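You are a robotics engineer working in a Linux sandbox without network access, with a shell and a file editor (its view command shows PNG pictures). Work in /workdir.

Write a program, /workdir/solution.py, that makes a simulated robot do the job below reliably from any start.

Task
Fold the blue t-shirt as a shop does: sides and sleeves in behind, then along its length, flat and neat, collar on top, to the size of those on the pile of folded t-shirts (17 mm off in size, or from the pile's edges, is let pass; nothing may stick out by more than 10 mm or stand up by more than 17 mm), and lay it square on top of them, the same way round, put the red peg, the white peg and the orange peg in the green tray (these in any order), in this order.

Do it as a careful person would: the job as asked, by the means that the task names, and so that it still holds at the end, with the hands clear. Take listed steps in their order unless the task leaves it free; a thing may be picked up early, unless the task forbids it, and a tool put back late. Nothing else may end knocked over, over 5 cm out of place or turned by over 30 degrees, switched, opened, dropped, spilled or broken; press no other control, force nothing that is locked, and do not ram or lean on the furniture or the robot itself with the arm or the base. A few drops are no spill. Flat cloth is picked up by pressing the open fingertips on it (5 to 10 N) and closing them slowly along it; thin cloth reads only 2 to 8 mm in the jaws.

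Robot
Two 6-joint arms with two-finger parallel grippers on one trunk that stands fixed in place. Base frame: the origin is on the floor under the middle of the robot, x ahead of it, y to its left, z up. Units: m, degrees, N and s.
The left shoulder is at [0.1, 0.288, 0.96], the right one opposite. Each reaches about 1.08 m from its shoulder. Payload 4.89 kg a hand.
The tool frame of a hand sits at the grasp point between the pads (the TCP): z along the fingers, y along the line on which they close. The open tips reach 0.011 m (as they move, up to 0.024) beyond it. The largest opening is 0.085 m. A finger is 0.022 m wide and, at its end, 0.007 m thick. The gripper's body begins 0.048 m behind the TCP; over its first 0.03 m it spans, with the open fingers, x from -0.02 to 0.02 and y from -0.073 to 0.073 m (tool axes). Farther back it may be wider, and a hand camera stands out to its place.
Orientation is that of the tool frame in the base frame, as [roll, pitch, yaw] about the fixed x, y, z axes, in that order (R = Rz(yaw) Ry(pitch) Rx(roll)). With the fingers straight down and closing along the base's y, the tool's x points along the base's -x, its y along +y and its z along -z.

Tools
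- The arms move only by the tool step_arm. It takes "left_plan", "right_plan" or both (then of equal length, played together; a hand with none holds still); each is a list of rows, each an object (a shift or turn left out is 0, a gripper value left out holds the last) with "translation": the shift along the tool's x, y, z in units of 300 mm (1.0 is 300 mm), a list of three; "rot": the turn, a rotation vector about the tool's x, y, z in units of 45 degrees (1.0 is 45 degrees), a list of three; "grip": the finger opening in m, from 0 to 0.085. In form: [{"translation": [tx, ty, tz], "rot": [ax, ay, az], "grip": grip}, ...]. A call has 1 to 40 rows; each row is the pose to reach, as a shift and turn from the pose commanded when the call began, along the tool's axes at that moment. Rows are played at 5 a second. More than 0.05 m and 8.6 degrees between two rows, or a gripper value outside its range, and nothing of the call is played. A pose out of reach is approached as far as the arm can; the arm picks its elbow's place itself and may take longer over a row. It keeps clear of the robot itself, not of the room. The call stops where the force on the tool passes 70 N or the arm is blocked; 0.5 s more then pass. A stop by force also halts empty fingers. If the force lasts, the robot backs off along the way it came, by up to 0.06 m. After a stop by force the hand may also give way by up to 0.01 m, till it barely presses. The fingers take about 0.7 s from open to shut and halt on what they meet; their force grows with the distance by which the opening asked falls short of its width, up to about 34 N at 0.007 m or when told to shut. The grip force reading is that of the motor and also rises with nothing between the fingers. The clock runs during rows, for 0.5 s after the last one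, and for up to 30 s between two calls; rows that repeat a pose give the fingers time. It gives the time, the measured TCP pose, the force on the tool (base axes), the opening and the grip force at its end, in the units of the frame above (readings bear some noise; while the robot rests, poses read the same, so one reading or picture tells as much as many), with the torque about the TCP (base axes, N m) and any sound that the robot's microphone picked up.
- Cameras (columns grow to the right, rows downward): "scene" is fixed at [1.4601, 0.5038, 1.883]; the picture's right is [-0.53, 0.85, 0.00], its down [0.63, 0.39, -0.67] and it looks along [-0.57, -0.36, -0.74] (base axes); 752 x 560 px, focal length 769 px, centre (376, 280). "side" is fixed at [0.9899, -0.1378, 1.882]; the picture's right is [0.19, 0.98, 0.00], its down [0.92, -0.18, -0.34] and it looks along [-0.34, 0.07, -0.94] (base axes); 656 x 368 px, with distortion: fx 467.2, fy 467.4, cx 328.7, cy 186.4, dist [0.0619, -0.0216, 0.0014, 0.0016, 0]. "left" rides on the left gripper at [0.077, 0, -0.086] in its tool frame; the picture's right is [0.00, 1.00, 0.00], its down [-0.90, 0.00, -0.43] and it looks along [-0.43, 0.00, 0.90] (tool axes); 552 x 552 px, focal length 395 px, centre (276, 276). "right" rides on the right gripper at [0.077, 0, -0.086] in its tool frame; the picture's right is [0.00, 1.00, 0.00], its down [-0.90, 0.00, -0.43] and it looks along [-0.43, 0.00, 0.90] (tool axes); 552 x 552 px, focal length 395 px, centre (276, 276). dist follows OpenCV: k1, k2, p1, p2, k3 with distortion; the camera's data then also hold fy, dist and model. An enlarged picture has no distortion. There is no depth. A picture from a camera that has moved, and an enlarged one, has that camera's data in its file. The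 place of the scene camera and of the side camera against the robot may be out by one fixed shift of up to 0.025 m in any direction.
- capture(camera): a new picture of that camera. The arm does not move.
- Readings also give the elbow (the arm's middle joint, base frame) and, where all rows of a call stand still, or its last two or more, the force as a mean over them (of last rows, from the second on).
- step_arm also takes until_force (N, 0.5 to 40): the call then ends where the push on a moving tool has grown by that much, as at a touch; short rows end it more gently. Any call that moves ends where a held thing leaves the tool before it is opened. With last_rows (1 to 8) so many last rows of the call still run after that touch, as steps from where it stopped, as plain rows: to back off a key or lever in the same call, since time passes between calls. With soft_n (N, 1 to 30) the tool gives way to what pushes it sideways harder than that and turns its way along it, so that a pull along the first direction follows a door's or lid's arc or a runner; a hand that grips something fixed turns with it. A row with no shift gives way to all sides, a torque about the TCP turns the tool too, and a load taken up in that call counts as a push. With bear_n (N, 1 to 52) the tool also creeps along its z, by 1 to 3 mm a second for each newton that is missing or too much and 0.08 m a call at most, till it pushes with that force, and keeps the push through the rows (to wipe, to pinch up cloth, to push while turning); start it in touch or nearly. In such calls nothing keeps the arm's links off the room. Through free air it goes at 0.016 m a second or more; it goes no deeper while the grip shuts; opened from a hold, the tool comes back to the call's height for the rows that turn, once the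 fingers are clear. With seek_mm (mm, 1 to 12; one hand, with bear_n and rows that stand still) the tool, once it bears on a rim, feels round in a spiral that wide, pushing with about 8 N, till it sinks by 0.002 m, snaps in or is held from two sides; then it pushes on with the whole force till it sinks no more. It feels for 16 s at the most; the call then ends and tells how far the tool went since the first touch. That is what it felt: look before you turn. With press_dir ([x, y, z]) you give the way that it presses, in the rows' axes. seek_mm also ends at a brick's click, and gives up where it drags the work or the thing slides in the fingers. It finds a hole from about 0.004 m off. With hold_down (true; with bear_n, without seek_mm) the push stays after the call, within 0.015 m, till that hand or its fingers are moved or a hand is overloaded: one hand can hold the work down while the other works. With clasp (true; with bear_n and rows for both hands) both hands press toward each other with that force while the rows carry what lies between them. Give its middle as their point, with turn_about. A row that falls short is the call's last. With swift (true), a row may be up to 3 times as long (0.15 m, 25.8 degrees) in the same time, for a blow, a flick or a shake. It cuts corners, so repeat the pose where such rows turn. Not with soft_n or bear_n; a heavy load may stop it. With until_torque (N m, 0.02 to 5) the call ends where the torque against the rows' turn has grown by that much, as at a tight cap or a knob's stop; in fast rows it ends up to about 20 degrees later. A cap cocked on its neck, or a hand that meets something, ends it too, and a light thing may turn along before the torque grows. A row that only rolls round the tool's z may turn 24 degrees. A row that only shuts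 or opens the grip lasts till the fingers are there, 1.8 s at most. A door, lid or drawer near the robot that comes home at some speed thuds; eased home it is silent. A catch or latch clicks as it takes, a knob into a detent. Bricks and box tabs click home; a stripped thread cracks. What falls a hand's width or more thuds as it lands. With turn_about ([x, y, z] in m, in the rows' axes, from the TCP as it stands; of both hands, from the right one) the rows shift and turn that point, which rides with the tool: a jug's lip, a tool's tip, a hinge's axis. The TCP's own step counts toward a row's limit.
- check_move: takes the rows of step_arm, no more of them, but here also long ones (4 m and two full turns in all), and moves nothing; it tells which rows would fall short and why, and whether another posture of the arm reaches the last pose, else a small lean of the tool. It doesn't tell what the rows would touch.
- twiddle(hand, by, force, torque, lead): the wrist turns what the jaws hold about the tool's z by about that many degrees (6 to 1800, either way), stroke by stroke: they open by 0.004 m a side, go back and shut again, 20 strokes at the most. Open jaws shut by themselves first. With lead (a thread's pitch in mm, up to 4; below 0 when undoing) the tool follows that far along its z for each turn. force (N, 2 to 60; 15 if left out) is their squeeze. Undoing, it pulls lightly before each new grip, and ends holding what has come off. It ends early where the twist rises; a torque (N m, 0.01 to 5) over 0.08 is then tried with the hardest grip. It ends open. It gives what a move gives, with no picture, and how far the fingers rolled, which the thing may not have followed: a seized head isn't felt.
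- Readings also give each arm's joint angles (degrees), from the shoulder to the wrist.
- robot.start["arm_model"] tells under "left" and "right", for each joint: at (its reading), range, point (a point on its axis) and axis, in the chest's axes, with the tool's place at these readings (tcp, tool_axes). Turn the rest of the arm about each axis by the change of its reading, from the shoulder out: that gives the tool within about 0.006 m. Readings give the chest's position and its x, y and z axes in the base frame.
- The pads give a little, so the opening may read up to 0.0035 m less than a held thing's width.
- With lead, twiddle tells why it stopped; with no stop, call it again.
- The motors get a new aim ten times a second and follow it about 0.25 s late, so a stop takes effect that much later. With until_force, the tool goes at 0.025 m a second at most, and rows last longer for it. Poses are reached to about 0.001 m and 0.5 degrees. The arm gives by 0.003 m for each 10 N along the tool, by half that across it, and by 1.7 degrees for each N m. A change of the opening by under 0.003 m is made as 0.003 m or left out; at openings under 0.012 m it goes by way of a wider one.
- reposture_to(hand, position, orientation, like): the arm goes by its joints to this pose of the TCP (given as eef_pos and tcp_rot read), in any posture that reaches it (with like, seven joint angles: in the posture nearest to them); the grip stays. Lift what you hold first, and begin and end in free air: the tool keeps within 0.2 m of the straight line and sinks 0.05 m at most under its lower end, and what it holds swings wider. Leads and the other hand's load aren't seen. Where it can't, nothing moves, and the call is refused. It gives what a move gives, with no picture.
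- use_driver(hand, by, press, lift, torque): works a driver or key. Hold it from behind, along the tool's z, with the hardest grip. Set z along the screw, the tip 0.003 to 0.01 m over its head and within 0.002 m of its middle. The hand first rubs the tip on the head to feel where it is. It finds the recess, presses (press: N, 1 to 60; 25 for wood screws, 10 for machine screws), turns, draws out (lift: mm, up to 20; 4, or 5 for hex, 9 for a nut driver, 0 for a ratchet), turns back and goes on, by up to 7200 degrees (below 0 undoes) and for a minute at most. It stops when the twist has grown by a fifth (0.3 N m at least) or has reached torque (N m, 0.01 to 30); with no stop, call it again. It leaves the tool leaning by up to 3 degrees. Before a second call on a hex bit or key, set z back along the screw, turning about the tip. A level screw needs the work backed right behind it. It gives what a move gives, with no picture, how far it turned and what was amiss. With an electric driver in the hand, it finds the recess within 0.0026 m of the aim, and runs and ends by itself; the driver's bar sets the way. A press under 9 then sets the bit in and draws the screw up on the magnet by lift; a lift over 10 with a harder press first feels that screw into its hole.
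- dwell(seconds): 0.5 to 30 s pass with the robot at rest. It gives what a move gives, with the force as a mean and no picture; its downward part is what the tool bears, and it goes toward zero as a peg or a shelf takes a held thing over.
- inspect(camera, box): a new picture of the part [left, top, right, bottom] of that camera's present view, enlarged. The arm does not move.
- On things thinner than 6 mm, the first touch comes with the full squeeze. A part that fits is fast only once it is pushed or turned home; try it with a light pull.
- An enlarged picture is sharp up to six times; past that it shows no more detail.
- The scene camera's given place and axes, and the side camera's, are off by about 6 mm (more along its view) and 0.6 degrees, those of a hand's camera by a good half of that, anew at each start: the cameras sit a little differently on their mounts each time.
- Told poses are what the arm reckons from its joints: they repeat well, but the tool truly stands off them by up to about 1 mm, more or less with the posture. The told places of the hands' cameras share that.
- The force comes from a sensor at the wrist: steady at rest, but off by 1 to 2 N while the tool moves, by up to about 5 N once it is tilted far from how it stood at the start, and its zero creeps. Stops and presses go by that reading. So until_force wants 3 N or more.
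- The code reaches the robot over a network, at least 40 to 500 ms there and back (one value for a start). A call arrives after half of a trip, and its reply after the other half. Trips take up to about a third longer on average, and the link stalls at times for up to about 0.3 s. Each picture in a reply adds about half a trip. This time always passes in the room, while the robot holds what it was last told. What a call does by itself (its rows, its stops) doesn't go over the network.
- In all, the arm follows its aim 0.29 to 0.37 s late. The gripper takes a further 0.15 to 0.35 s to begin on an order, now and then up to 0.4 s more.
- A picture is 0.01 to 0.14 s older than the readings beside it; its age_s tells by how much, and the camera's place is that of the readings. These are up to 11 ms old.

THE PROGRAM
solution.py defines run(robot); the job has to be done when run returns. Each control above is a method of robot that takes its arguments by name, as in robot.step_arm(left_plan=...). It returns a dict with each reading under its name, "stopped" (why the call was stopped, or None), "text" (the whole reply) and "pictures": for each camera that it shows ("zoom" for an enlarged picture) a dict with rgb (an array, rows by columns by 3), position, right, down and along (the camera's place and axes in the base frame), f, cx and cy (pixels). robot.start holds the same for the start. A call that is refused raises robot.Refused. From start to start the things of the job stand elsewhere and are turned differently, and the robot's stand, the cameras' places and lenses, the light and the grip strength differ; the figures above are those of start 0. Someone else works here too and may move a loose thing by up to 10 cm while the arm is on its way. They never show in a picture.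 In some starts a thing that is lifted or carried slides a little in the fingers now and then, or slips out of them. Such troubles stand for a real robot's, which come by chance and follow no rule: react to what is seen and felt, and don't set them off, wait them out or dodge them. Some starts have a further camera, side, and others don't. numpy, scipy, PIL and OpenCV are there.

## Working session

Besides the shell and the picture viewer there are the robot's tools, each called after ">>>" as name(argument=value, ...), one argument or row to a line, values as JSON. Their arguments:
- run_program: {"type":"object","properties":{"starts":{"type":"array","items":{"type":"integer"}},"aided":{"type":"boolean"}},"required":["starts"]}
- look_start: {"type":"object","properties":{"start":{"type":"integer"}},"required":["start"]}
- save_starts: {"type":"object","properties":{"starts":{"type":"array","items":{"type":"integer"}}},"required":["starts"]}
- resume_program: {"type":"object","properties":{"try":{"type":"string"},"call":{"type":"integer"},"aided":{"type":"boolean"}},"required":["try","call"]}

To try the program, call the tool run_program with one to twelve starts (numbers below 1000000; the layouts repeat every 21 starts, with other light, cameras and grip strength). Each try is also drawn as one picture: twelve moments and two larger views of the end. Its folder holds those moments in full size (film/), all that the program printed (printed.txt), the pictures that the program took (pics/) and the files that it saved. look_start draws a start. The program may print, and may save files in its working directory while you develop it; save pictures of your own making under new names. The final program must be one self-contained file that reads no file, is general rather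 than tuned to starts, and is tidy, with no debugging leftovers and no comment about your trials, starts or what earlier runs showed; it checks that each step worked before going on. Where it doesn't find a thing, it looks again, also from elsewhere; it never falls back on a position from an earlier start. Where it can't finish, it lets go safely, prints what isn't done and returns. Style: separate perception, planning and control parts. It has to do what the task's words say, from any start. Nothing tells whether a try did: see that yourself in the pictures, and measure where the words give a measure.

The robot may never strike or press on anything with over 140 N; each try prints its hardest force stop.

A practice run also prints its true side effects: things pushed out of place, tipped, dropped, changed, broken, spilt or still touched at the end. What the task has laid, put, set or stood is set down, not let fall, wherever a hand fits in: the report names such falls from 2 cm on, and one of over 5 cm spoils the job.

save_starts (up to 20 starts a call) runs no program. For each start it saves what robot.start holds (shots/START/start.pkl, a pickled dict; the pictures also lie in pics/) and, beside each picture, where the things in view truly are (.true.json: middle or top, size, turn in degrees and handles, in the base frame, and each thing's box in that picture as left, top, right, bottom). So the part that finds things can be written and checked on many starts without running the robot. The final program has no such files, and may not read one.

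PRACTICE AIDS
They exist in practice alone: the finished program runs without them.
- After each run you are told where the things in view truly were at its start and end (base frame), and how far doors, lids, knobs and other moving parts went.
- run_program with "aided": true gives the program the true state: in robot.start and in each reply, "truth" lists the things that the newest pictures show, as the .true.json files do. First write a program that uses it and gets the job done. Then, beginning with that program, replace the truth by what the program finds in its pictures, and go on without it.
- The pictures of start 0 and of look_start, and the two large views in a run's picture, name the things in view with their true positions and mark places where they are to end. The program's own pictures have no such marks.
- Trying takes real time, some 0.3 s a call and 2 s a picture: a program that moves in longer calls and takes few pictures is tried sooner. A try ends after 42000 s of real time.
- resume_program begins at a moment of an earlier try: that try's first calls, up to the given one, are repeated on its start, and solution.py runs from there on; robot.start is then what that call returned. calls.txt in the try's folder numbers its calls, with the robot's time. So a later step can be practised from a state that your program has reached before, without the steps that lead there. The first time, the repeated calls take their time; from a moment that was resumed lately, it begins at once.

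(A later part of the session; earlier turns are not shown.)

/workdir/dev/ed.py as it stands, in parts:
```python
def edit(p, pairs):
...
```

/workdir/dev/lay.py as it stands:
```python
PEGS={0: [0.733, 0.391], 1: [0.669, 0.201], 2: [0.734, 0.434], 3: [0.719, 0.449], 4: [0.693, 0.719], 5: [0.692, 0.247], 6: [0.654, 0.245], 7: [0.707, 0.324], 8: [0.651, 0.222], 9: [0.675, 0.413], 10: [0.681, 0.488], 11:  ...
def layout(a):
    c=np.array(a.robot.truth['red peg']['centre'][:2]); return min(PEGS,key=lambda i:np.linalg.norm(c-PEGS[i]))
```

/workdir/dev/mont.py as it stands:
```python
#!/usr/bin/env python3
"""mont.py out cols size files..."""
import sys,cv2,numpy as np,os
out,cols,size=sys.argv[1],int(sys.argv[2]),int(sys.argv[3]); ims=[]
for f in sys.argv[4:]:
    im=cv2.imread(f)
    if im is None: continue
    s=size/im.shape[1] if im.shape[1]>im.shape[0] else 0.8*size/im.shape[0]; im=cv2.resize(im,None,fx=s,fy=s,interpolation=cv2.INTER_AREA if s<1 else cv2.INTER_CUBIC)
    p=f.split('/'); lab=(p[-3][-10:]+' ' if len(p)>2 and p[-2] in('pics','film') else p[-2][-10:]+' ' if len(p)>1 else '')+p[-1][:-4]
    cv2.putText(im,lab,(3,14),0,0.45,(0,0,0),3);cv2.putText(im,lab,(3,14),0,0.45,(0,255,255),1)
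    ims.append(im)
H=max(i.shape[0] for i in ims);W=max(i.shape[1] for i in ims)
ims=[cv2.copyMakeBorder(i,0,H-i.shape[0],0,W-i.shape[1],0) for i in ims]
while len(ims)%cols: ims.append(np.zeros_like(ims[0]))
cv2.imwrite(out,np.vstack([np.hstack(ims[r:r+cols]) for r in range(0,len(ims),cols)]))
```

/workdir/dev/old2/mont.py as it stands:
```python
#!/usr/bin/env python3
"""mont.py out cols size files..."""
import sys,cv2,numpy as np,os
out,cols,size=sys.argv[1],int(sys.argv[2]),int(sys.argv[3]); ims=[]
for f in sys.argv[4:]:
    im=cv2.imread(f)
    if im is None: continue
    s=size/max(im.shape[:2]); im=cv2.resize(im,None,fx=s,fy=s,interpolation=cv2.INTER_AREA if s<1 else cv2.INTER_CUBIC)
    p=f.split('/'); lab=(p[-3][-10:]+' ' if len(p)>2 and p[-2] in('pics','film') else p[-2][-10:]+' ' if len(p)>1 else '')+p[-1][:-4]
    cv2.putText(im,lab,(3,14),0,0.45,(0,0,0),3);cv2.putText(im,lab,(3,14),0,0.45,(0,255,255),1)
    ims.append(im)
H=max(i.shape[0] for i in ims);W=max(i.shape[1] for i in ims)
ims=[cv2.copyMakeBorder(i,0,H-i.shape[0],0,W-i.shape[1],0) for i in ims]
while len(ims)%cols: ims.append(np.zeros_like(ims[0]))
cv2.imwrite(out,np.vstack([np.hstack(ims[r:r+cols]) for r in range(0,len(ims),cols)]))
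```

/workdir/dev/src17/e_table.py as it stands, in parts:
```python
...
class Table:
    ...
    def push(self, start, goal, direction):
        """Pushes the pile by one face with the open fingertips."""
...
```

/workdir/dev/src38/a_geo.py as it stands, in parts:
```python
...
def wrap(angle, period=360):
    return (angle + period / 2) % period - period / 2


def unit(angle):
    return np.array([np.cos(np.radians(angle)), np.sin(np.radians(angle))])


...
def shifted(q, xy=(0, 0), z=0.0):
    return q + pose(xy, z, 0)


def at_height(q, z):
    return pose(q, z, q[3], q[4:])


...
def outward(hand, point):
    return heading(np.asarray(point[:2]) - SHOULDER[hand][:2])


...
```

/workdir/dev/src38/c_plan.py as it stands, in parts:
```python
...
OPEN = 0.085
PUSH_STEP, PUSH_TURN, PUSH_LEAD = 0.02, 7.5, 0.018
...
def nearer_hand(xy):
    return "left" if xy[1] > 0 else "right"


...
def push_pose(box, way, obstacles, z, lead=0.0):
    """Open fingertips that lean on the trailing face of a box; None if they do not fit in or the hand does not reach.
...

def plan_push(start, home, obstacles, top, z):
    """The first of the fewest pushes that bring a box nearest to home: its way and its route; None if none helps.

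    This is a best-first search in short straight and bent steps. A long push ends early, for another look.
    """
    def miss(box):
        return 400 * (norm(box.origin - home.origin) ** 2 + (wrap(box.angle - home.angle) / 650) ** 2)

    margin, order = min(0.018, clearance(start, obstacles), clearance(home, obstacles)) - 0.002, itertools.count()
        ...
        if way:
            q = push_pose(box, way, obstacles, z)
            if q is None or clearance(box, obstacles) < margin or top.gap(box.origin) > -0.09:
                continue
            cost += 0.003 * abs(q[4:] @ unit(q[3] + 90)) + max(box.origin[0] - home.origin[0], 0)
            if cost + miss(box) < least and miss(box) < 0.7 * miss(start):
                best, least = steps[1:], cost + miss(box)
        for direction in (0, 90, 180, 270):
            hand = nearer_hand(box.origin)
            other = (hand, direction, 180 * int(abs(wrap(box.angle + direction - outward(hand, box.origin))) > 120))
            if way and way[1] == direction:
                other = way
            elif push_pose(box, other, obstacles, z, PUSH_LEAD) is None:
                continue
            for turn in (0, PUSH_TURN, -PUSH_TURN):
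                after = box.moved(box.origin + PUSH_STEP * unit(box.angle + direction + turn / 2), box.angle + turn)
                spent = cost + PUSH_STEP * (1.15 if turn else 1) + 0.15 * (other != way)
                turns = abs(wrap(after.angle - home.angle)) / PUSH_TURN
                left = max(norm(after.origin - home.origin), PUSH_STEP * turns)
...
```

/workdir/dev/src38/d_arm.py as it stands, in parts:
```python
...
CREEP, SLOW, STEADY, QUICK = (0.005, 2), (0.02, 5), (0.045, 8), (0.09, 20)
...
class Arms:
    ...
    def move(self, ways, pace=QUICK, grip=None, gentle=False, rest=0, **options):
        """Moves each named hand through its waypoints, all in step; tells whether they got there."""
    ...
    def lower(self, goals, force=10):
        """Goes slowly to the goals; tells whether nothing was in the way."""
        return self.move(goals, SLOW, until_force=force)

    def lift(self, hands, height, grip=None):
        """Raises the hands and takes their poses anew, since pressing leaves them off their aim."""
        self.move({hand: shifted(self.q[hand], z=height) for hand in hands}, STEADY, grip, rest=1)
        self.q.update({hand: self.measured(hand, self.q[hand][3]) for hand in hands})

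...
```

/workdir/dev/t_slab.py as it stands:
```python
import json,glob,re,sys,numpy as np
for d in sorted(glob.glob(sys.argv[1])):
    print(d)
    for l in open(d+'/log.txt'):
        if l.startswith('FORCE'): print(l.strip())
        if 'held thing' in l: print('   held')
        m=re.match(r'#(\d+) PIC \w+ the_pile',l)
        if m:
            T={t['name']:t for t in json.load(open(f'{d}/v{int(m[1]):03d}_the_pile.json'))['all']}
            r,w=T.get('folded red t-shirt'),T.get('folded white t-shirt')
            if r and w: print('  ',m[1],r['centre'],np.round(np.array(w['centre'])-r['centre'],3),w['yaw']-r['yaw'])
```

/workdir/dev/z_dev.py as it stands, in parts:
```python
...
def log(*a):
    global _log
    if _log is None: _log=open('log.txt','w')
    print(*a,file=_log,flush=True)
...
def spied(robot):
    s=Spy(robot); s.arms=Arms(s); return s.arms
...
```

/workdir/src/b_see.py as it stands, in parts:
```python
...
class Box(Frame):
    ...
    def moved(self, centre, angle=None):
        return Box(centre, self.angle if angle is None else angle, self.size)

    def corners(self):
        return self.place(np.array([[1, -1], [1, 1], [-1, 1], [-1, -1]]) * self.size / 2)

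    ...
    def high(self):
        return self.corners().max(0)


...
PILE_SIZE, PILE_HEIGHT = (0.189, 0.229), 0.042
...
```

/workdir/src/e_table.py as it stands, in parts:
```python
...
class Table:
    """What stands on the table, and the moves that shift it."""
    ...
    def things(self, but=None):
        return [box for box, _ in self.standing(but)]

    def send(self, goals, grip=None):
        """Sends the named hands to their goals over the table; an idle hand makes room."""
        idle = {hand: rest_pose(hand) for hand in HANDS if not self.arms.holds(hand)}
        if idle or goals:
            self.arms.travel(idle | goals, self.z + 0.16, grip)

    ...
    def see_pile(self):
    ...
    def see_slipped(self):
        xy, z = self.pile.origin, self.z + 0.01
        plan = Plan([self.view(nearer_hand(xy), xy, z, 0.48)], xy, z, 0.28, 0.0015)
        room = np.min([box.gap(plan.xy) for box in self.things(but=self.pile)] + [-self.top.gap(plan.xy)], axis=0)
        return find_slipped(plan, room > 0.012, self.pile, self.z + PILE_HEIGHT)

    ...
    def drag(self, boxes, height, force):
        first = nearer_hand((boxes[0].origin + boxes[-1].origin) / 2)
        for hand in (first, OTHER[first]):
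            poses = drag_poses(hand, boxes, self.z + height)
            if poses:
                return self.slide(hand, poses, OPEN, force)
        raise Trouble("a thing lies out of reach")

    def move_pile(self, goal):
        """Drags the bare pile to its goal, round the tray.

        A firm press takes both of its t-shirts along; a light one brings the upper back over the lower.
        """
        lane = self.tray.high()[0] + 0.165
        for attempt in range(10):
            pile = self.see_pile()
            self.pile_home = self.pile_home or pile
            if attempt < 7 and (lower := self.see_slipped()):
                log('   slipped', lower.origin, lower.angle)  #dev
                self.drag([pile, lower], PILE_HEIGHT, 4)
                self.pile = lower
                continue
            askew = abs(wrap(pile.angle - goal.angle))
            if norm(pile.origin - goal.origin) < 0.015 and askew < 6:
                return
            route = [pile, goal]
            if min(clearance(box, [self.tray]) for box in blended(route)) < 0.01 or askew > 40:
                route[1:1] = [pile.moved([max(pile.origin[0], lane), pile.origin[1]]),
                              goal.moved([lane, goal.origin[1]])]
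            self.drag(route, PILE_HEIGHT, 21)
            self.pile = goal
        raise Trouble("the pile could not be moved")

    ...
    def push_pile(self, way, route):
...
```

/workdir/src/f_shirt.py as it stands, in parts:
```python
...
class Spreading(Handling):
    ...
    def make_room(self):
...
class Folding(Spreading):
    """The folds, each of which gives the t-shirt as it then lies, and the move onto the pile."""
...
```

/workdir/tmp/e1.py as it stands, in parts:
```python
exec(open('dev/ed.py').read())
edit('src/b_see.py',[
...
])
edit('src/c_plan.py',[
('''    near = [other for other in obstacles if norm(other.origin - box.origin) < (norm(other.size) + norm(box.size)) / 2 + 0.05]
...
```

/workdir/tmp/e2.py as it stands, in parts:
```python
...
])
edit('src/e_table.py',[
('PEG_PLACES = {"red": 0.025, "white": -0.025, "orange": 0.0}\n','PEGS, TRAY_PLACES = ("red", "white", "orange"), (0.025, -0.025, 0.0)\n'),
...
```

```bash
cd /workdir; python dev/t_slab.py 'runs/040*'
```

```text
runs/040_start100
   13 [0.91, -0.733, 0.771] [-0.005 -0.002 -0.021] -2.0
   17 [0.91, -0.733, 0.771] [-0.005 -0.002 -0.021] -2.0
   19 [0.91, -0.733, 0.771] [-0.005 -0.002 -0.021] -2.0
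   held
   26 [0.736, -0.204, 0.771] [ 0.003 -0.003 -0.021] -3.0
   28 [0.736, -0.204, 0.771] [ 0.003 -0.003 -0.021] -3.0
   30 [0.736, -0.204, 0.771] [ 0.003 -0.003 -0.021] -3.0
FORCE pushed 90 0.05 0.027000000000000024 [-0.8 -0.6 -0.3]
   37 [0.781, -0.21, 0.771] [-0.039  0.002 -0.021] -1.0
   39 [0.781, -0.21, 0.771] [-0.039  0.002 -0.021] -1.0
FORCE seen (array([ 0.737, -0.211]), np.float64(261.03668861715204))
   41 [0.781, -0.21, 0.771] [-0.039  0.002 -0.021] -1.0
FORCE pushed 270 0.07 0.0020000000000000018 [ 1.  -0.3 -0.5]
   48 [0.715, -0.208, 0.771] [ 0.002  0.    -0.021] -3.0
runs/040_start101
   13 [1.001, -0.532, 0.771] [-0.001  0.    -0.021] -3.0
   17 [1.001, -0.532, 0.771] [-0.001  0.    -0.021] -3.0
   19 [1.001, -0.532, 0.771] [-0.001  0.    -0.021] -3.0
   held
   25 [0.741, -0.199, 0.771] [ 0.002 -0.002 -0.021] -3.0
   27 [0.741, -0.199, 0.771] [ 0.002 -0.002 -0.021] -3.0
   29 [0.741, -0.199, 0.771] [ 0.002 -0.002 -0.021] -3.0
FORCE pushed 90 0.05 0.027000000000000024 [-0.3 -0.2  0.7]
   36 [0.787, -0.205, 0.771] [-0.04   0.004 -0.021] -1.0
   38 [0.787, -0.205, 0.771] [-0.04   0.004 -0.021] -1.0
FORCE seen (array([ 0.737, -0.203]), np.float64(264.69417125725954))
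   40 [0.787, -0.205, 0.771] [-0.04   0.004 -0.021] -1.0
FORCE pushed 270 0.07 0.0020000000000000018 [ 0.5  0.7 -0.3]
   47 [0.722, -0.203, 0.771] [ 0.002  0.002 -0.021] -2.0
runs/040_start119
   13 [0.961, -0.758, 0.771] [ 0.     0.006 -0.021] -3.0
   17 [0.961, -0.758, 0.771] [ 0.     0.006 -0.021] -3.0
   19 [0.961, -0.758, 0.771] [ 0.     0.006 -0.021] -3.0
   26 [0.726, -0.194, 0.771] [ 0.003 -0.002 -0.021] -3.0
   28 [0.726, -0.194, 0.771] [ 0.003 -0.002 -0.021] -3.0
   30 [0.726, -0.194, 0.771] [ 0.003 -0.002 -0.021] -3.0
FORCE pushed 90 0.05 0.027000000000000024 [-1.1  1.1  1.1]
   37 [0.767, -0.199, 0.771] [-0.033  0.003 -0.021] -1.0
   39 [0.767, -0.199, 0.771] [-0.033  0.003 -0.021] -1.0
FORCE seen (array([ 0.721, -0.204]), np.float64(264.2345718066769))
   41 [0.767, -0.199, 0.771] [-0.033  0.003 -0.021] -1.0
FORCE pushed 270 0.07 0.0020000000000000018 [1.1 0.6 0.2]
   48 [0.698, -0.198, 0.771] [ 0.002  0.001 -0.021] -2.0
runs/040_start96
   13 [0.888, -0.616, 0.771] [-0.002  0.004 -0.021] -2.0
   17 [0.888, -0.616, 0.771] [-0.002  0.004 -0.021] -2.0
   19 [0.888, -0.616, 0.771] [-0.002  0.004 -0.021] -2.0
   held
   26 [0.723, -0.204, 0.771] [ 0.001 -0.002 -0.021] -2.0
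   28 [0.723, -0.204, 0.771] [ 0.001 -0.002 -0.021] -2.0
   30 [0.723, -0.204, 0.771] [ 0.001 -0.002 -0.021] -2.0
FORCE pushed 90 0.05 0.027000000000000024 [-0.1  0.8  0.4]
   37 [0.762, -0.208, 0.771] [-0.036  0.001 -0.021] -2.0
   39 [0.762, -0.208, 0.771] [-0.036  0.001 -0.021] -2.0
FORCE seen (array([ 0.713, -0.206]), np.float64(263.37753396600397))
   41 [0.762, -0.208, 0.771] [-0.036  0.001 -0.021] -2.0
FORCE pushed 270 0.07 0.0020000000000000018 [ 1.3  0.2 -0.2]
   48 [0.692, -0.208, 0.771] [ 0.002  0.    -0.021] -2.0
```

```bash
cd /workdir; cat dev/ed.py; python - <<'E'
exec(open('dev/ed.py').read())
edit('src/c_plan.py',[
('''def plan_push(start''','''def push_way(box, direction):
    hand = nearer_hand(box.origin)
    return hand, direction, 180 * int(abs(wrap(box.angle + direction - outward(hand, box.origin))) > 120)


def plan_squaring(upper, lower, obstacles, z):
    """A push on a face by which the upper box overhangs the lower: its way and its route; None if there is none."""
    def overhang(direction):
        return ((lower.corners() - upper.corners()) @ unit(upper.angle + direction)).max()

    for direction in sorted((0, 90, 180, 270), key=overhang, reverse=True):
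        way = push_way(upper, direction)
        end = upper.moved(upper.origin + overhang(direction) * unit(upper.angle + direction))
        poses = [push_pose(upper, way, obstacles, z, PUSH_LEAD), push_pose(end, way, obstacles, z)]
        if overhang(direction) > 0.018 and all(q is not None for q in poses):
            return way, [end]
    return None


def plan_push(start'''),
('''            hand = nearer_hand(box.origin)
            other = (hand, direction, 180 * int(abs(wrap(box.angle + direction - outward(hand, box.origin))) > 120))
''','''            other = push_way(box, direction)
'''),
])
edit('src/e_table.py',[
('''        """Drags the bare pile to its goal, round the tray.

        A firm press takes both of its t-shirts along; a light one brings the upper back over the lower.
        """
''','''        """Drags the bare pile to its goal, round the tray, and squares it if its t-shirts have slid apart."""
'''),
('''            if attempt < 7 and (lower := self.see_slipped()):
                log('   slipped', lower.origin, lower.angle)  #dev
                self.drag([pile, lower], PILE_HEIGHT, 4)
                self.pile = lower
                continue
''','''            lower = attempt < 7 and self.see_slipped()
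            if push := lower and plan_squaring(pile, lower, self.things(but=pile), self.z + 0.002):
                log('   slipped', lower.origin, lower.angle, push[0], push[1][0].origin)  #dev
                self.push_pile(*push)
                continue
'''),
])
E
cat > dev/x13.py <<'E'

def shove(t, direction, dist, z, aside=0):
    a = t.arms; p = t.see_pile(); hand = nearer_hand(p.origin)
    way = push_way(p, direction)
    before = push_pose(p, way, [], z, PUSH_LEAD)
    if before is None: return log('FORCE no shove')
    before = shifted(before, aside * unit(p.angle + direction + 90))
    t.send({hand: at_height(before, t.z + 0.1)}, {hand: OPEN})
    a.lower({hand: before})
    a.move({hand: shifted(before, (dist + PUSH_LEAD) * unit(p.angle + direction))}, SLOW, gentle=True)
    log('FORCE pushed', direction, dist, z - t.z, aside)
    a.move({hand: shifted(a.q[hand], -0.012 * unit(p.angle + direction))}, SLOW)
    a.lift([hand], 0.08)

def run(robot):
    a = spied(robot); t = Table(a); sh = Folding(t); sh.make_room()
    home = t.pile
    y = max(t.tray.high()[1] + 0.295, -0.05)
    goal = home.moved([t.edge + 0.13, y - 0.148], 268)
    shove(t, 90, 0.06, t.z + 0.027)
    t.move_pile(goal)
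    shove(t, 0, 0.03, t.z + 0.027, 0.06)
    shove(t, 270, 0.03, t.z + 0.027)
    t.move_pile(goal)
    shove(t, 90, 0.065, t.z + 0.027)
    t.move_pile(home)
    t.see_pile()
    raise SystemError('test over')
E
./build.sh dev/lay.py dev/res.py dev/x13.py
```

```text
def edit(p, pairs):
    s=open(p).read()
    for a,b in pairs:
        if isinstance(a,tuple):
            i=s.index(a[0]); j=s.index(a[1],i) if a[1] else len(s); s=s[:i]+b+s[j:]
        else:
            assert s.count(a)==1,(p,a,s.count(a)); s=s.replace(a,b)
    open(p,'w').write(s)
```

>>> run_program(
  starts=[101,119,95],
  aided=true,
)

```text
start 101: the program crashed; ended at 117 s after 68 calls; force stops 0; side effects: tee pile was pushed out of place; picture: runs/041_start101/film.png
truly, at the start (base frame, m): blue t-shirt middle [0.897, 0.342, 0.775], its own corners (two of the hem, then the upper outer ends) [[0.948, 0.329, 0.747], [0.882, 0.324, 0.747], [0.816, 0.309, 0.747], [0.956, 0.389, 0.747]], the middle of its top edge [0.841, 0.348, 0.768], 20% lying open; red peg middle [0.654, 0.402, 0.748], turned -11.0 degrees; peg dish top [0.68, -0.49, 0.744], turned -90.0 degrees; white peg middle [0.65, 0.263, 0.748], turned 30.0 degrees; orange peg middle [0.73, 0.083, 0.748], turned -49.0 degrees; wicker basket middle [0.899, 0.337, 0.775], turned 9.0 degrees
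truly, at the end (base frame, m): blue t-shirt middle [0.897, 0.342, 0.775], its own corners (two of the hem, then the upper outer ends) [[0.948, 0.329, 0.747], [0.882, 0.324, 0.747], [0.816, 0.309, 0.747], [0.956, 0.389, 0.747]], the middle of its top edge [0.841, 0.348, 0.768], 20% lying open; red peg middle [0.654, 0.402, 0.748], turned -11.0 degrees; peg dish top [0.68, -0.49, 0.744], turned -90.0 degrees; white peg middle [0.651, 0.46, 0.748], turned 0.0 degrees; orange peg middle [0.646, -0.373, 0.748], turned 0.0 degrees; folded red t-shirt middle [1.079, -0.567, 0.771], turned -81.0 degrees; folded white t-shirt middle [1.064, -0.53, 0.75], turned -95.0 degrees; green tray middle [0.68, -0.49, 0.757], turned -90.0 degrees
Traceback (most recent call last):
  File "solution.py", line 2033, in run
    t.move_pile(goal)
    ~~~~~~~~~~~^^^^^^
  File "solution.py", line 1357, in move_pile
    self.drag(route, PILE_HEIGHT, 21)
    ~~~~~~~~~^^^^^^^^^^^^^^^^^^^^^^^^
  File "solution.py", line 1337, in drag
    raise Trouble("a thing lies out of reach")
<run_path>.Trouble: a thing lies out of reach

start 119: the program crashed; ended at 269 s after 151 calls; force stops 0; side effects: none; picture: runs/041_start119/film.png
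truly, at the start (base frame, m): blue t-shirt middle [0.91, 0.088, 0.775], its own corners (two of the hem, then the upper outer ends) [[0.958, 0.068, 0.747], [0.892, 0.073, 0.747], [0.824, 0.067, 0.747], [0.975, 0.126, 0.747]], the middle of its top edge [0.855, 0.102, 0.768], 20% lying open; red peg middle [0.676, 0.232, 0.748], turned 69.0 degrees; peg dish top [0.68, -0.74, 0.744], turned -90.0 degrees; white peg middle [0.654, 0.05, 0.748], turned 11.0 degrees; orange peg middle [0.742, -0.119, 0.748], turned -107.0 degrees
truly, at the end (base frame, m): blue t-shirt middle [0.91, 0.088, 0.775], its own corners (two of the hem, then the upper outer ends) [[0.958, 0.068, 0.747], [0.893, 0.073, 0.747], [0.825, 0.067, 0.747], [0.975, 0.126, 0.747]], the middle of its top edge [0.855, 0.102, 0.768], 20% lying open; red peg middle [0.652, -0.535, 0.748], turned 0.0 degrees; peg dish top [0.68, -0.74, 0.744], turned -90.0 degrees; white peg middle [0.65, -0.479, 0.748], turned 0.0 degrees; orange peg middle [0.652, -0.424, 0.748], turned -180.0 degrees; folded red t-shirt middle [0.952, -0.764, 0.771], turned -86.0 degrees; folded white t-shirt middle [0.963, -0.764, 0.75], turned -92.0 degrees; green tray middle [0.68, -0.74, 0.757], turned -90.0 degrees
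Traceback (most recent call last):
  File "solution.py", line 2040, in run
    raise SystemError('test over')
SystemError: test over

start 95: the program crashed; ended at 245 s after 154 calls; force stops 0; side effects: tee pile was pushed out of place; picture: runs/041_start95/film.png
truly, at the start (base frame, m): blue t-shirt middle [0.949, 0.537, 0.775], its own corners (two of the hem, then the upper outer ends) [[0.994, 0.51, 0.747], [0.93, 0.524, 0.747], [0.862, 0.528, 0.747], [1.019, 0.565, 0.747]], the middle of its top edge [0.897, 0.559, 0.768], 20% lying open; red peg middle [0.715, 0.6, 0.748], turned -18.0 degrees; peg dish top [0.73, -0.24, 0.744], turned -90.0 degrees; white peg middle [0.695, 0.542, 0.748], turned 0.0 degrees; orange peg middle [0.717, 0.467, 0.748], turned -79.0 degrees
truly, at the end (base frame, m): blue t-shirt middle [0.949, 0.537, 0.775], its own corners (two of the hem, then the upper outer ends) [[0.994, 0.51, 0.747], [0.93, 0.524, 0.747], [0.862, 0.528, 0.747], [1.019, 0.565, 0.747]], the middle of its top edge [0.897, 0.559, 0.768], 20% lying open; red peg middle [0.715, 0.6, 0.748], turned -18.0 degrees; peg dish top [0.723, -0.253, 0.744], turned -93.0 degrees; white peg middle [0.695, 0.542, 0.748], turned 0.0 degrees; orange peg middle [0.717, 0.467, 0.748], turned -79.0 degrees; folded red t-shirt middle [0.974, -0.272, 0.771], turned -62.0 degrees; folded white t-shirt middle [0.95, -0.209, 0.75], turned -58.0 degrees; green tray middle [0.723, -0.253, 0.757], turned -93.0 degrees
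Traceback (most recent call last):
  File "solution.py", line 2040, in run
    raise SystemError('test over')
SystemError: test over
```

```bash
cd /workdir; sed -i "s/if l.startswith('FORCE'): print/if l.startswith('FORCE') or 'slipped' in l: print/" dev/t_slab.py; python dev/t_slab.py 'runs/041*' | uniq -f1
```

```text
runs/041_start101
   13 [1.001, -0.532, 0.771] [-0.001  0.    -0.021] -3.0
FORCE pushed 90 0.06 0.027000000000000024 0
   48 [1.018, -0.575, 0.771] [-0.016  0.037 -0.021] -15.0
slipped [ 0.999 -0.529] 175.79488905831602 ('right', 180, 0) [ 1.036 -0.572]
   57 [1.049, -0.571, 0.771] [-0.016  0.037 -0.021] -15.0
slipped [ 1.029 -0.525] 175.4240578827508 ('right', 180, 0) [ 1.066 -0.568]
   66 [1.079, -0.567, 0.771] [-0.015  0.037 -0.021] -14.0
runs/041_start119
   13 [0.961, -0.758, 0.771] [ 0.     0.006 -0.021] -3.0
FORCE pushed 90 0.06 0.027000000000000024 0
   57 [0.963, -0.818, 0.771] [-0.001  0.058 -0.021] 0.0
   66 [0.709, -0.192, 0.771] [-0.051  0.002 -0.021] -1.0
slipped [ 0.677 -0.2  ] 269.95957714650655 ('right', 270, 180) [ 0.672 -0.191]
   75 [0.677, -0.193, 0.771] [-0.024  0.003 -0.021] -3.0
   83 [0.702, -0.194, 0.771] [-0.025  0.004 -0.021] -3.0
FORCE pushed 0 0.03 0.027000000000000024 0.06
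   94 [0.698, -0.224, 0.771] [-0.021  0.033 -0.021] -1.0
FORCE pushed 270 0.03 0.027000000000000024 0
   101 [0.666, -0.225, 0.771] [ 0.009  0.033 -0.021] -3.0
   109 [0.704, -0.201, 0.771] [ 0.008  0.033 -0.021] -3.0
FORCE pushed 90 0.065 0.027000000000000024 0
   120 [0.761, -0.207, 0.771] [-0.047  0.039 -0.021] -1.0
slipped [ 0.703 -0.171] 266.0444177609754 ('right', 270, 180) [ 0.701 -0.205]
   129 [0.706, -0.208, 0.771] [ 0.004  0.039 -0.021] -5.0
slipped [ 0.699 -0.171] 265.45284480840303 ('right', 180, 0) [ 0.703 -0.166]
   138 [0.703, -0.174, 0.771] [ 0.006  0.011 -0.021] -6.0
   147 [0.952, -0.764, 0.771] [ 0.011  0.    -0.021] -6.0
runs/041_start95
   13 [0.97, -0.19, 0.771] [-0.004 -0.001 -0.021] -3.0
   held
   27 [0.97, -0.276, 0.771] [-0.004 -0.001 -0.021] -3.0
FORCE pushed 90 0.06 0.027000000000000024 0
   38 [0.994, -0.325, 0.771] [-0.026  0.044 -0.021] -1.0
   held
   46 [0.772, -0.022, 0.771] [-0.051  0.001 -0.021] -2.0
FORCE pushed 0 0.03 0.027000000000000024 0.06
   57 [0.766, -0.05, 0.771] [-0.045  0.028 -0.021] 0.0
FORCE pushed 270 0.03 0.027000000000000024 0
   64 [0.743, -0.039, 0.771] [-0.024  0.018 -0.021] 7.0
slipped [ 0.728 -0.015] 267.262974402523 ('right', 270, 180) [ 0.705 -0.031]
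   73 [0.71, -0.035, 0.771] [ 0.002  0.016 -0.021] 4.0
   held
   81 [0.761, -0.022, 0.771] [-0.01   0.018 -0.021] 4.0
FORCE pushed 90 0.065 0.027000000000000024 0
   92 [0.818, -0.025, 0.771] [-0.061  0.02  -0.021] 6.0
   held
   100 [0.964, -0.271, 0.771] [-0.022  0.065 -0.021] 5.0
slipped [ 0.937 -0.198] 217.19864199962007 ('right', 180, 0) [ 0.987 -0.258]
   109 [0.98, -0.26, 0.771] [-0.027  0.062 -0.021] 5.0
slipped [ 0.949 -0.193] 215.89027776850222 ('right', 180, 0) [ 0.994 -0.25 ]
   118 [0.988, -0.254, 0.771] [-0.029  0.06  -0.021] 5.0
slipped [ 0.954 -0.187] 216.3272889055303 ('right', 180, 0) [ 1.    -0.245]
   127 [0.996, -0.249, 0.771] [-0.029  0.06  -0.021] 5.0
   135 [0.975, -0.271, 0.771] [-0.026  0.062 -0.021] 5.0
slipped [ 0.945 -0.202] 214.45246472470325 ('right', 180, 0) [ 0.989 -0.263]
   144 [0.983, -0.265, 0.771] [-0.027  0.061 -0.021] 4.0
   152 [0.974, -0.272, 0.771] [-0.024  0.063 -0.021] 4.0
```

```bash
cd /workdir; ls runs/041_start119 | head -80 | tr '\n' ' '; A=runs/041_start119; B=runs/041_start95; python dev/mont.py tmp/m.png 3 480 $A/v068_the_pile.* $A/v077_the_pile.png $A/v085_the_pile.png $A/v111_the_pile.png $B/v048_the_pile.png $B/v083_the_pile.png $B/v094_the_pile.png 2>&1 | tail -1; sed -n 1,135p src/b_see.py; sed -n 225,300p src/b_see.py
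```

```text
calls.txt film film.png log.txt pics printed.txt solution.py v002_scan.json v002_scan.png v003_scan.json v003_scan.png v005_scan.json v005_scan.png v006_scan.json v006_scan.png v008_scan.json v008_scan.png v009_scan.json v009_scan.png v011_the_basket.json v011_the_basket.png v013_the_pile.json v013_the_pile.png v017_the_orange_peg.json v017_the_orange_peg.png v026_the_orange_peg.json v026_the_orange_peg.png v028_the_white_peg.json v028_the_white_peg.png v037_the_white_peg.json v037_the_white_peg.png v039_the_red_peg.json v039_the_red_peg.png v048_the_red_peg.json v048_the_red_peg.png v050_the_pile.json v050_the_pile.png v057_the_pile.json v057_the_pile.png v059_the_pile.json v059_the_pile.png v066_the_pile.json v066_the_pile.png v068_the_pile.json v068_the_pile.png v075_the_pile.json v075_the_pile.png v077_the_pile.json v077_the_pile.png v083_the_pile.json v083_the_pile.png v085_the_pile.json v085_the_pile.png v087_the_pile.json v087_the_pile.png v094_the_pile.json v094_the_pile.png v101_the_pile.json v101_the_pile.png v103_the_pile.json v103_the_pile.png v109_the_pile.json v109_the_pile.png v111_the_pile.json v111_the_pile.png v113_the_pile.json v113_the_pile.png v120_the_pile.json v120_the_pile.png v122_the_pile.json v122_the_pile.png v129_the_pile.json v129_the_pile.png v131_the_pile.json v131_the_pile.png v138_the_pile.json v138_the_pile.png v140_the_pile.json v140_the_pile.png v147_the_pile.json 

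# ---------------------------------------------------------------------------
# Perception: pictures and outlines
# ---------------------------------------------------------------------------

WOOD_TINT = np.array([0.22, -0.65])


class View:
    """A hand camera's picture with its place in the base frame."""

    def __init__(self, picture, gains=1.0):
        self.rgb = np.clip(picture["rgb"] * gains, 0, 255).astype(np.uint8)
        self.place = np.array(picture["position"])
        self.axes = np.array([picture["right"], picture["down"], picture["along"]])
        self.focal = picture["f"]
        self.centre = np.array([picture["cx"], picture["cy"]])

    def project(self, points):
        local = (np.asarray(points) - self.place) @ self.axes.T
        return self.centre + self.focal * local[..., :2] / np.maximum(local[..., 2:], 1e-6)

    def pixels(self):
        return np.dstack(np.indices(self.rgb.shape[:2])[::-1])

    def rays(self, pixels):
        flat = (np.asarray(pixels, float) - self.centre) / self.focal
        return np.concatenate([flat, np.ones_like(flat[..., :1])], -1) @ self.axes

    def on_plane(self, pixels, z):
        rays = self.rays(pixels)
        return (self.place + rays * (z - self.place[2]) / rays[..., 2:])[..., :2]

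    def clear(self):
        """The pixels that the open fingers leave free."""
        across, down = np.moveaxis((self.pixels() - self.centre) / self.focal, -1, 0)
        return ~((np.abs(across) > 0.3) & (down > 0.12)) & (down < 0.66)


class Plan:
    """Views redrawn from above on a level plane; rows run along x, columns along y."""

    def __init__(self, views, centre, z, half=0.36, step=0.002):
        self.views, self.z, self.step = views, z, step
        self.corner = np.asarray(centre[:2]) - half
        shape = tuple((2 * np.ones(2) * half / step).astype(int))
        self.xy = self.corner + step * np.moveaxis(np.indices(shape), 0, -1)
        self.rgb, nearest = np.zeros(shape + (3,), np.uint8), np.full(shape, np.inf)
        for view in views:
            pixels = view.project(np.dstack([self.xy, np.full(shape, z)])).clip(-9, 9999).astype(np.float32)
            seen = cv2.remap(view.clear().astype(np.uint8), pixels, None, cv2.INTER_NEAREST) > 0
            distance = np.where(seen, np.linalg.norm(self.xy - view.place[:2], axis=-1), np.inf)
            better = distance < nearest
            self.rgb[better] = cv2.remap(view.rgb, pixels, None, cv2.INTER_LINEAR,
                                         borderMode=cv2.BORDER_REPLICATE)[better]
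            nearest[better] = distance[better]
        self.seen = np.isfinite(nearest)

    def sample(self, layer, points):
        cells = (np.asarray(points) - self.corner) / self.step
        return ndimage.map_coordinates(layer.astype(np.float32), np.moveaxis(cells, -1, 0), order=1, mode="nearest")

    def distance(self, mask):
        """Signed distance from the mask's outline, positive outside."""
        outside, inside = ndimage.distance_transform_edt(~mask), ndimage.distance_transform_edt(mask)
        return self.step * np.where(mask, 0.5 - inside, outside - 0.5)

    def hidden_by(self, box, top):
        """The cells at which the first view shows a box that reaches up to `top`."""
        eye = self.views[0].place
        at_top = self.xy + (eye[:2] - self.xy) * (top - self.z) / (eye[2] - self.z)
        return np.minimum(box.gap(self.xy), box.gap(at_top)) < 0.006

    def area(self, mask):
        return mask.sum() * self.step ** 2

    def tidied(self, mask, operation, radius):
        width = 2 * max(1, round(radius / self.step)) + 1
        disc = cv2.getStructuringElement(cv2.MORPH_ELLIPSE, (width, width))
        return cv2.morphologyEx(mask.astype(np.uint8), operation, disc) > 0


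def channels(rgb):
    return np.moveaxis(cv2.GaussianBlur(rgb, (0, 0), 0.7).astype(np.float32), -1, 0)


def tints(rgb):
    """Redness and blueness against green, measured from those of wood, and the brightness; all logarithms."""
    red, green, blue = np.log(channels(rgb) + 2)
    return red - green - WOOD_TINT[0], blue - green - WOOD_TINT[1], green


def white_balance(pictures):
    """The gains that give the table top its usual tint in the pictures of one camera."""
    samples = np.vstack([np.dstack(tints(picture["rgb"])[:2])[::4, ::4].reshape(-1, 2) for picture in pictures])
    cast = np.zeros(2)
    for width in (0.2, 0.15, 0.12, 0.1, 0.08, 0.08, 0.08):
        weights = np.exp(-np.sum(((samples - cast) / width) ** 2, axis=1)) + 1e-12
        cast = weights @ samples / weights.sum()
    return np.exp([-cast[0], 0, -cast[1]])


def largest(mask):
    labels, count = ndimage.label(mask)
    if count == 0:
        return mask
    return labels == 1 + np.argmax(np.bincount(labels.ravel())[1:])


def is_blue(rgb):
    red, green, blue = channels(rgb)
    return (blue > 1.25 * red + 4) & (blue > 1.03 * green + 2)


def colour_mask(plan, colour):
    """Orange is told from wood by its hue, which a sheen does not change."""
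    redness, blueness, light = tints(plan.rgb)
    wood = plan.seen & (np.hypot(redness, blueness) < 0.15)
    light = light - np.median(light[wood] if wood.any() else light)
    red, green, blue = channels(plan.rgb)
    hue, strong = (green - blue) / np.maximum(red - blue, 1), red - blue > 0.4 * red + 4
    clipped = red > 0.96 * red.max()
    return plan.seen & {
        "wood": (np.abs(redness) < 0.15) & (redness + blueness < 0.14) & (blueness > -0.4) & (light > -1.2),
        "red": (redness > 0.55) & (blueness > -0.3),
        "orange": strong & (hue > 0.23) & (hue < np.where(clipped, 0.6, 0.48)) & (light > -1),
        "green": (redness < -0.3) & (blueness < 0.5),
        "white": (blueness > 0.3) & (np.abs(redness + 0.18) < 0.2) & (light > -0.1)}[colour]


class Frame:
    """Axes on the table: an origin, the heading of `down`, and the side to which `across` points."""

    def __init__(self, origin, angle, side=1):

# ---------------------------------------------------------------------------
# Perception: the table and the rigid things on it
# ---------------------------------------------------------------------------

PEG_SIZE, PEG_HEIGHT = (0.019, 0.096), 0.016
TRAY_SIZE, TRAY_HEIGHT = (0.11, 0.15), 0.035
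PILE_SIZE, PILE_HEIGHT = (0.189, 0.229), 0.042
BASKET_SIZE, BASKET_HEIGHT = (0.24, 0.29), 0.07
PILE_OUTLINE = mirrored([(0, -0.09), (0.052, -0.103), (0.089, -0.087), (0.089, 0.113), (0, 0.113)])


def find_table(plan):
    """The table top, whose edges run along x and y."""
    wood = colour_mask(plan, "wood") - 0.35 * plan.seen - 0.05
    spans = [slice(None), slice(None)]
    for axis in (1, 0, 1, 0):
        sums = np.r_[0, np.cumsum(np.moveaxis(wood, axis, 0)[:, spans[1 - axis]].sum(1))]
        end = np.argmax(sums - np.minimum.accumulate(sums))
        spans[axis] = slice(np.argmin(sums[:end + 1]), end)
    low, high = (plan.corner + plan.step * (np.array([getattr(span, end) for span in spans]) - 0.5)
                 for end in ("start", "stop"))
    return Box((low + high) / 2, 90, high - low)


def find_patch(plan, mask):
    """The middle of the mask's largest patch, or None if it is no more than a speck."""
    mask = largest(plan.tidied(plan.tidied(mask, cv2.MORPH_OPEN, 0.004), cv2.MORPH_CLOSE, 0.02))
    return plan.xy[mask].mean(0) if plan.area(mask) > 0.006 else None


def find_box(plan, mask, size, slack):
    """The patch of the mask that is nearest to a rectangle of that size, and how far off it is in slacks."""
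    labels, _ = ndimage.label(ndimage.binary_fill_holes(mask))
    best = (None, 1.0)
    for label in 1 + np.flatnonzero(np.bincount(labels.ravel())[1:] * plan.step ** 2 > 0.3 * np.prod(size)):
        box = Box.around(plan.xy[labels == label])
        miss = norm((box.size - size) / slack)
        if miss < best[1]:
            best = (box, miss)
    return best


def find_tray(plan, allowed):
    return find_box(plan, plan.tidied(colour_mask(plan, "green") & allowed, cv2.MORPH_CLOSE, 0.005), TRAY_SIZE, 0.04)


def find_peg(plan, allowed, colour):
    """The bright part of the mask is tried, too, since shade and sheen beside a peg may pass for its colour."""
    mask, light = colour_mask(plan, colour) & allowed, plan.rgb.max(-1)
    bright = mask & (light > 0.7 * ndimage.maximum_filter(light * mask, int(0.04 / plan.step)))
    parts = [plan.tidied(plan.tidied(part, cv2.MORPH_CLOSE, 0.004), cv2.MORPH_OPEN, 0.002) for part in (mask, bright)]
    return min((find_box(plan, part, PEG_SIZE, np.array([0.016, 0.03])) for part in parts), key=lambda found: found[1])


def find_pile(plan, allowed, angles=range(0, 360, 4)):
    """The bare pile; the box's `down` points away from the collar."""
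    mask = ndimage.binary_fill_holes(largest(plan.tidied(colour_mask(plan, "red") & allowed, cv2.MORPH_CLOSE, 0.004)))
    if plan.area(mask) < 0.4 * np.prod(PILE_SIZE):
        return None, 1.0
    frame, share = fit_outline(plan, mask, PILE_OUTLINE, 1, angles)
    return (Box(frame.origin, frame.angle % 360, PILE_SIZE) if share > 0.6 else None), 1 - share


def find_slipped(plan, allowed, pile, top):
    """The white t-shirt of the pile, if it has slipped out from under the red one."""
    white = colour_mask(plan, "white") & allowed
    beyond = plan.tidied(white & ~plan.hidden_by(pile, top) & (pile.gap(plan.xy) < 0.04), cv2.MORPH_OPEN, 0.003)
    if plan.area(largest(beyond)) < 0.0005:
        return None
    unknown = colour_mask(plan, "red") | (pile.gap(plan.xy) < 0) | ~allowed
    frame = match_outline(plan, np.maximum(white, 0.3 * unknown), PILE_OUTLINE, 1, angles_near(pile.angle), 0.004)[0]
    return pile.moved(frame.origin, frame.angle)


def find_stack(plan, allowed, angle):
```

```bash
cd /workdir; A=runs/041_start119; B=runs/041_start95; python dev/mont.py tmp/m.png 4 400 $A/v068_the_pile.png $A/v077_the_pile.png $A/v085_the_pile.png $A/v111_the_pile.png $B/v048_the_pile.png $B/v083_the_pile.png $B/v094_the_pile.png $B/v040_the_pile.png; cat dev/t_clean.py | head -40
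```

```text
"""re-measure the packets in the pictures of a clean run"""
exec(open('/workdir/dev/tl.py').read())
def log(*a): pass
def pics(d):
    F=sorted([f for f in glob.glob(d+'/pics/*.png') if f[-8:-4] in('left','ight')],key=lambda f:int(os.path.basename(f).split('_')[0]))[2:]
    G={h:white_balance([load(f) for f in F[:6] if h in os.path.basename(f)]) for h in HANDS}
    for f in F:
        n,h=os.path.basename(f)[:-4].split('_'); yield int(n),h,f,G[h]
def aim(p,z):
    d=np.array(p['along'])*np.cos(np.radians(13.5))-np.array(p['down'])*np.sin(np.radians(13.5))
    t=(z-p['position'][2])/d[2]; return t,(p['position']+t*d)[:2]
if __name__=='__main__':
  ims=[]
  for d in sorted(glob.glob(sys.argv[1])):
    print(d)
    for n,h,f,g in pics(d):
        p=json.load(open(f[:-4]+'.json'))
        for kind,z,dist in (('packet',0.754,0.3616),('pile',0.796,0.3616),('strip',0.748,0.4432)):
            t,xy=aim(p,z)
            if abs(t-dist)>0.005 or xy[0]>0.82: continue
            plan=Plan([View(load(f),g)],xy,z,0.75*dist,0.0015); c=Cloth(plan,plan.seen)
            if plan.area(c.mask)<0.025 or norm(c.points.mean(0)-xy)>(0.03 if kind=='pile' else 0.2): continue
            b=Box.around(c.points); pp=c.print_points()
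            ang=b.angle if kind=='strip' or not len(pp) else b.angle+180*(b.local(pp.mean(0))[1]<0)
            try: c.fit_folded(ang)
            except Exception as e: print(n,e); continue
            b=c.frame
            if kind=='packet' and abs(abs(b.origin[1]-xy[1])-0.05)<0.008 and abs(b.origin[0]-xy[0]-0.02)<0.008: continue
            print(f'  {n:4d} {h[0]} {kind:6s} aim {xy} at {b.origin} {b.angle%360:.0f} {b.size} out {c.overhang():.4f}')
            pl=Plan(plan.views,b.origin,z,0.14,0.0011)
            if kind!='strip': ims.append(show(pl,[],f'{d[-3:]} {n} {kind[:2]} {b.size[0]:.3f}x{b.size[1]:.3f} o{c.overhang()*1000:.0f}',b.corners()))
  tile('/workdir/tmp/m.png',ims,7)
```

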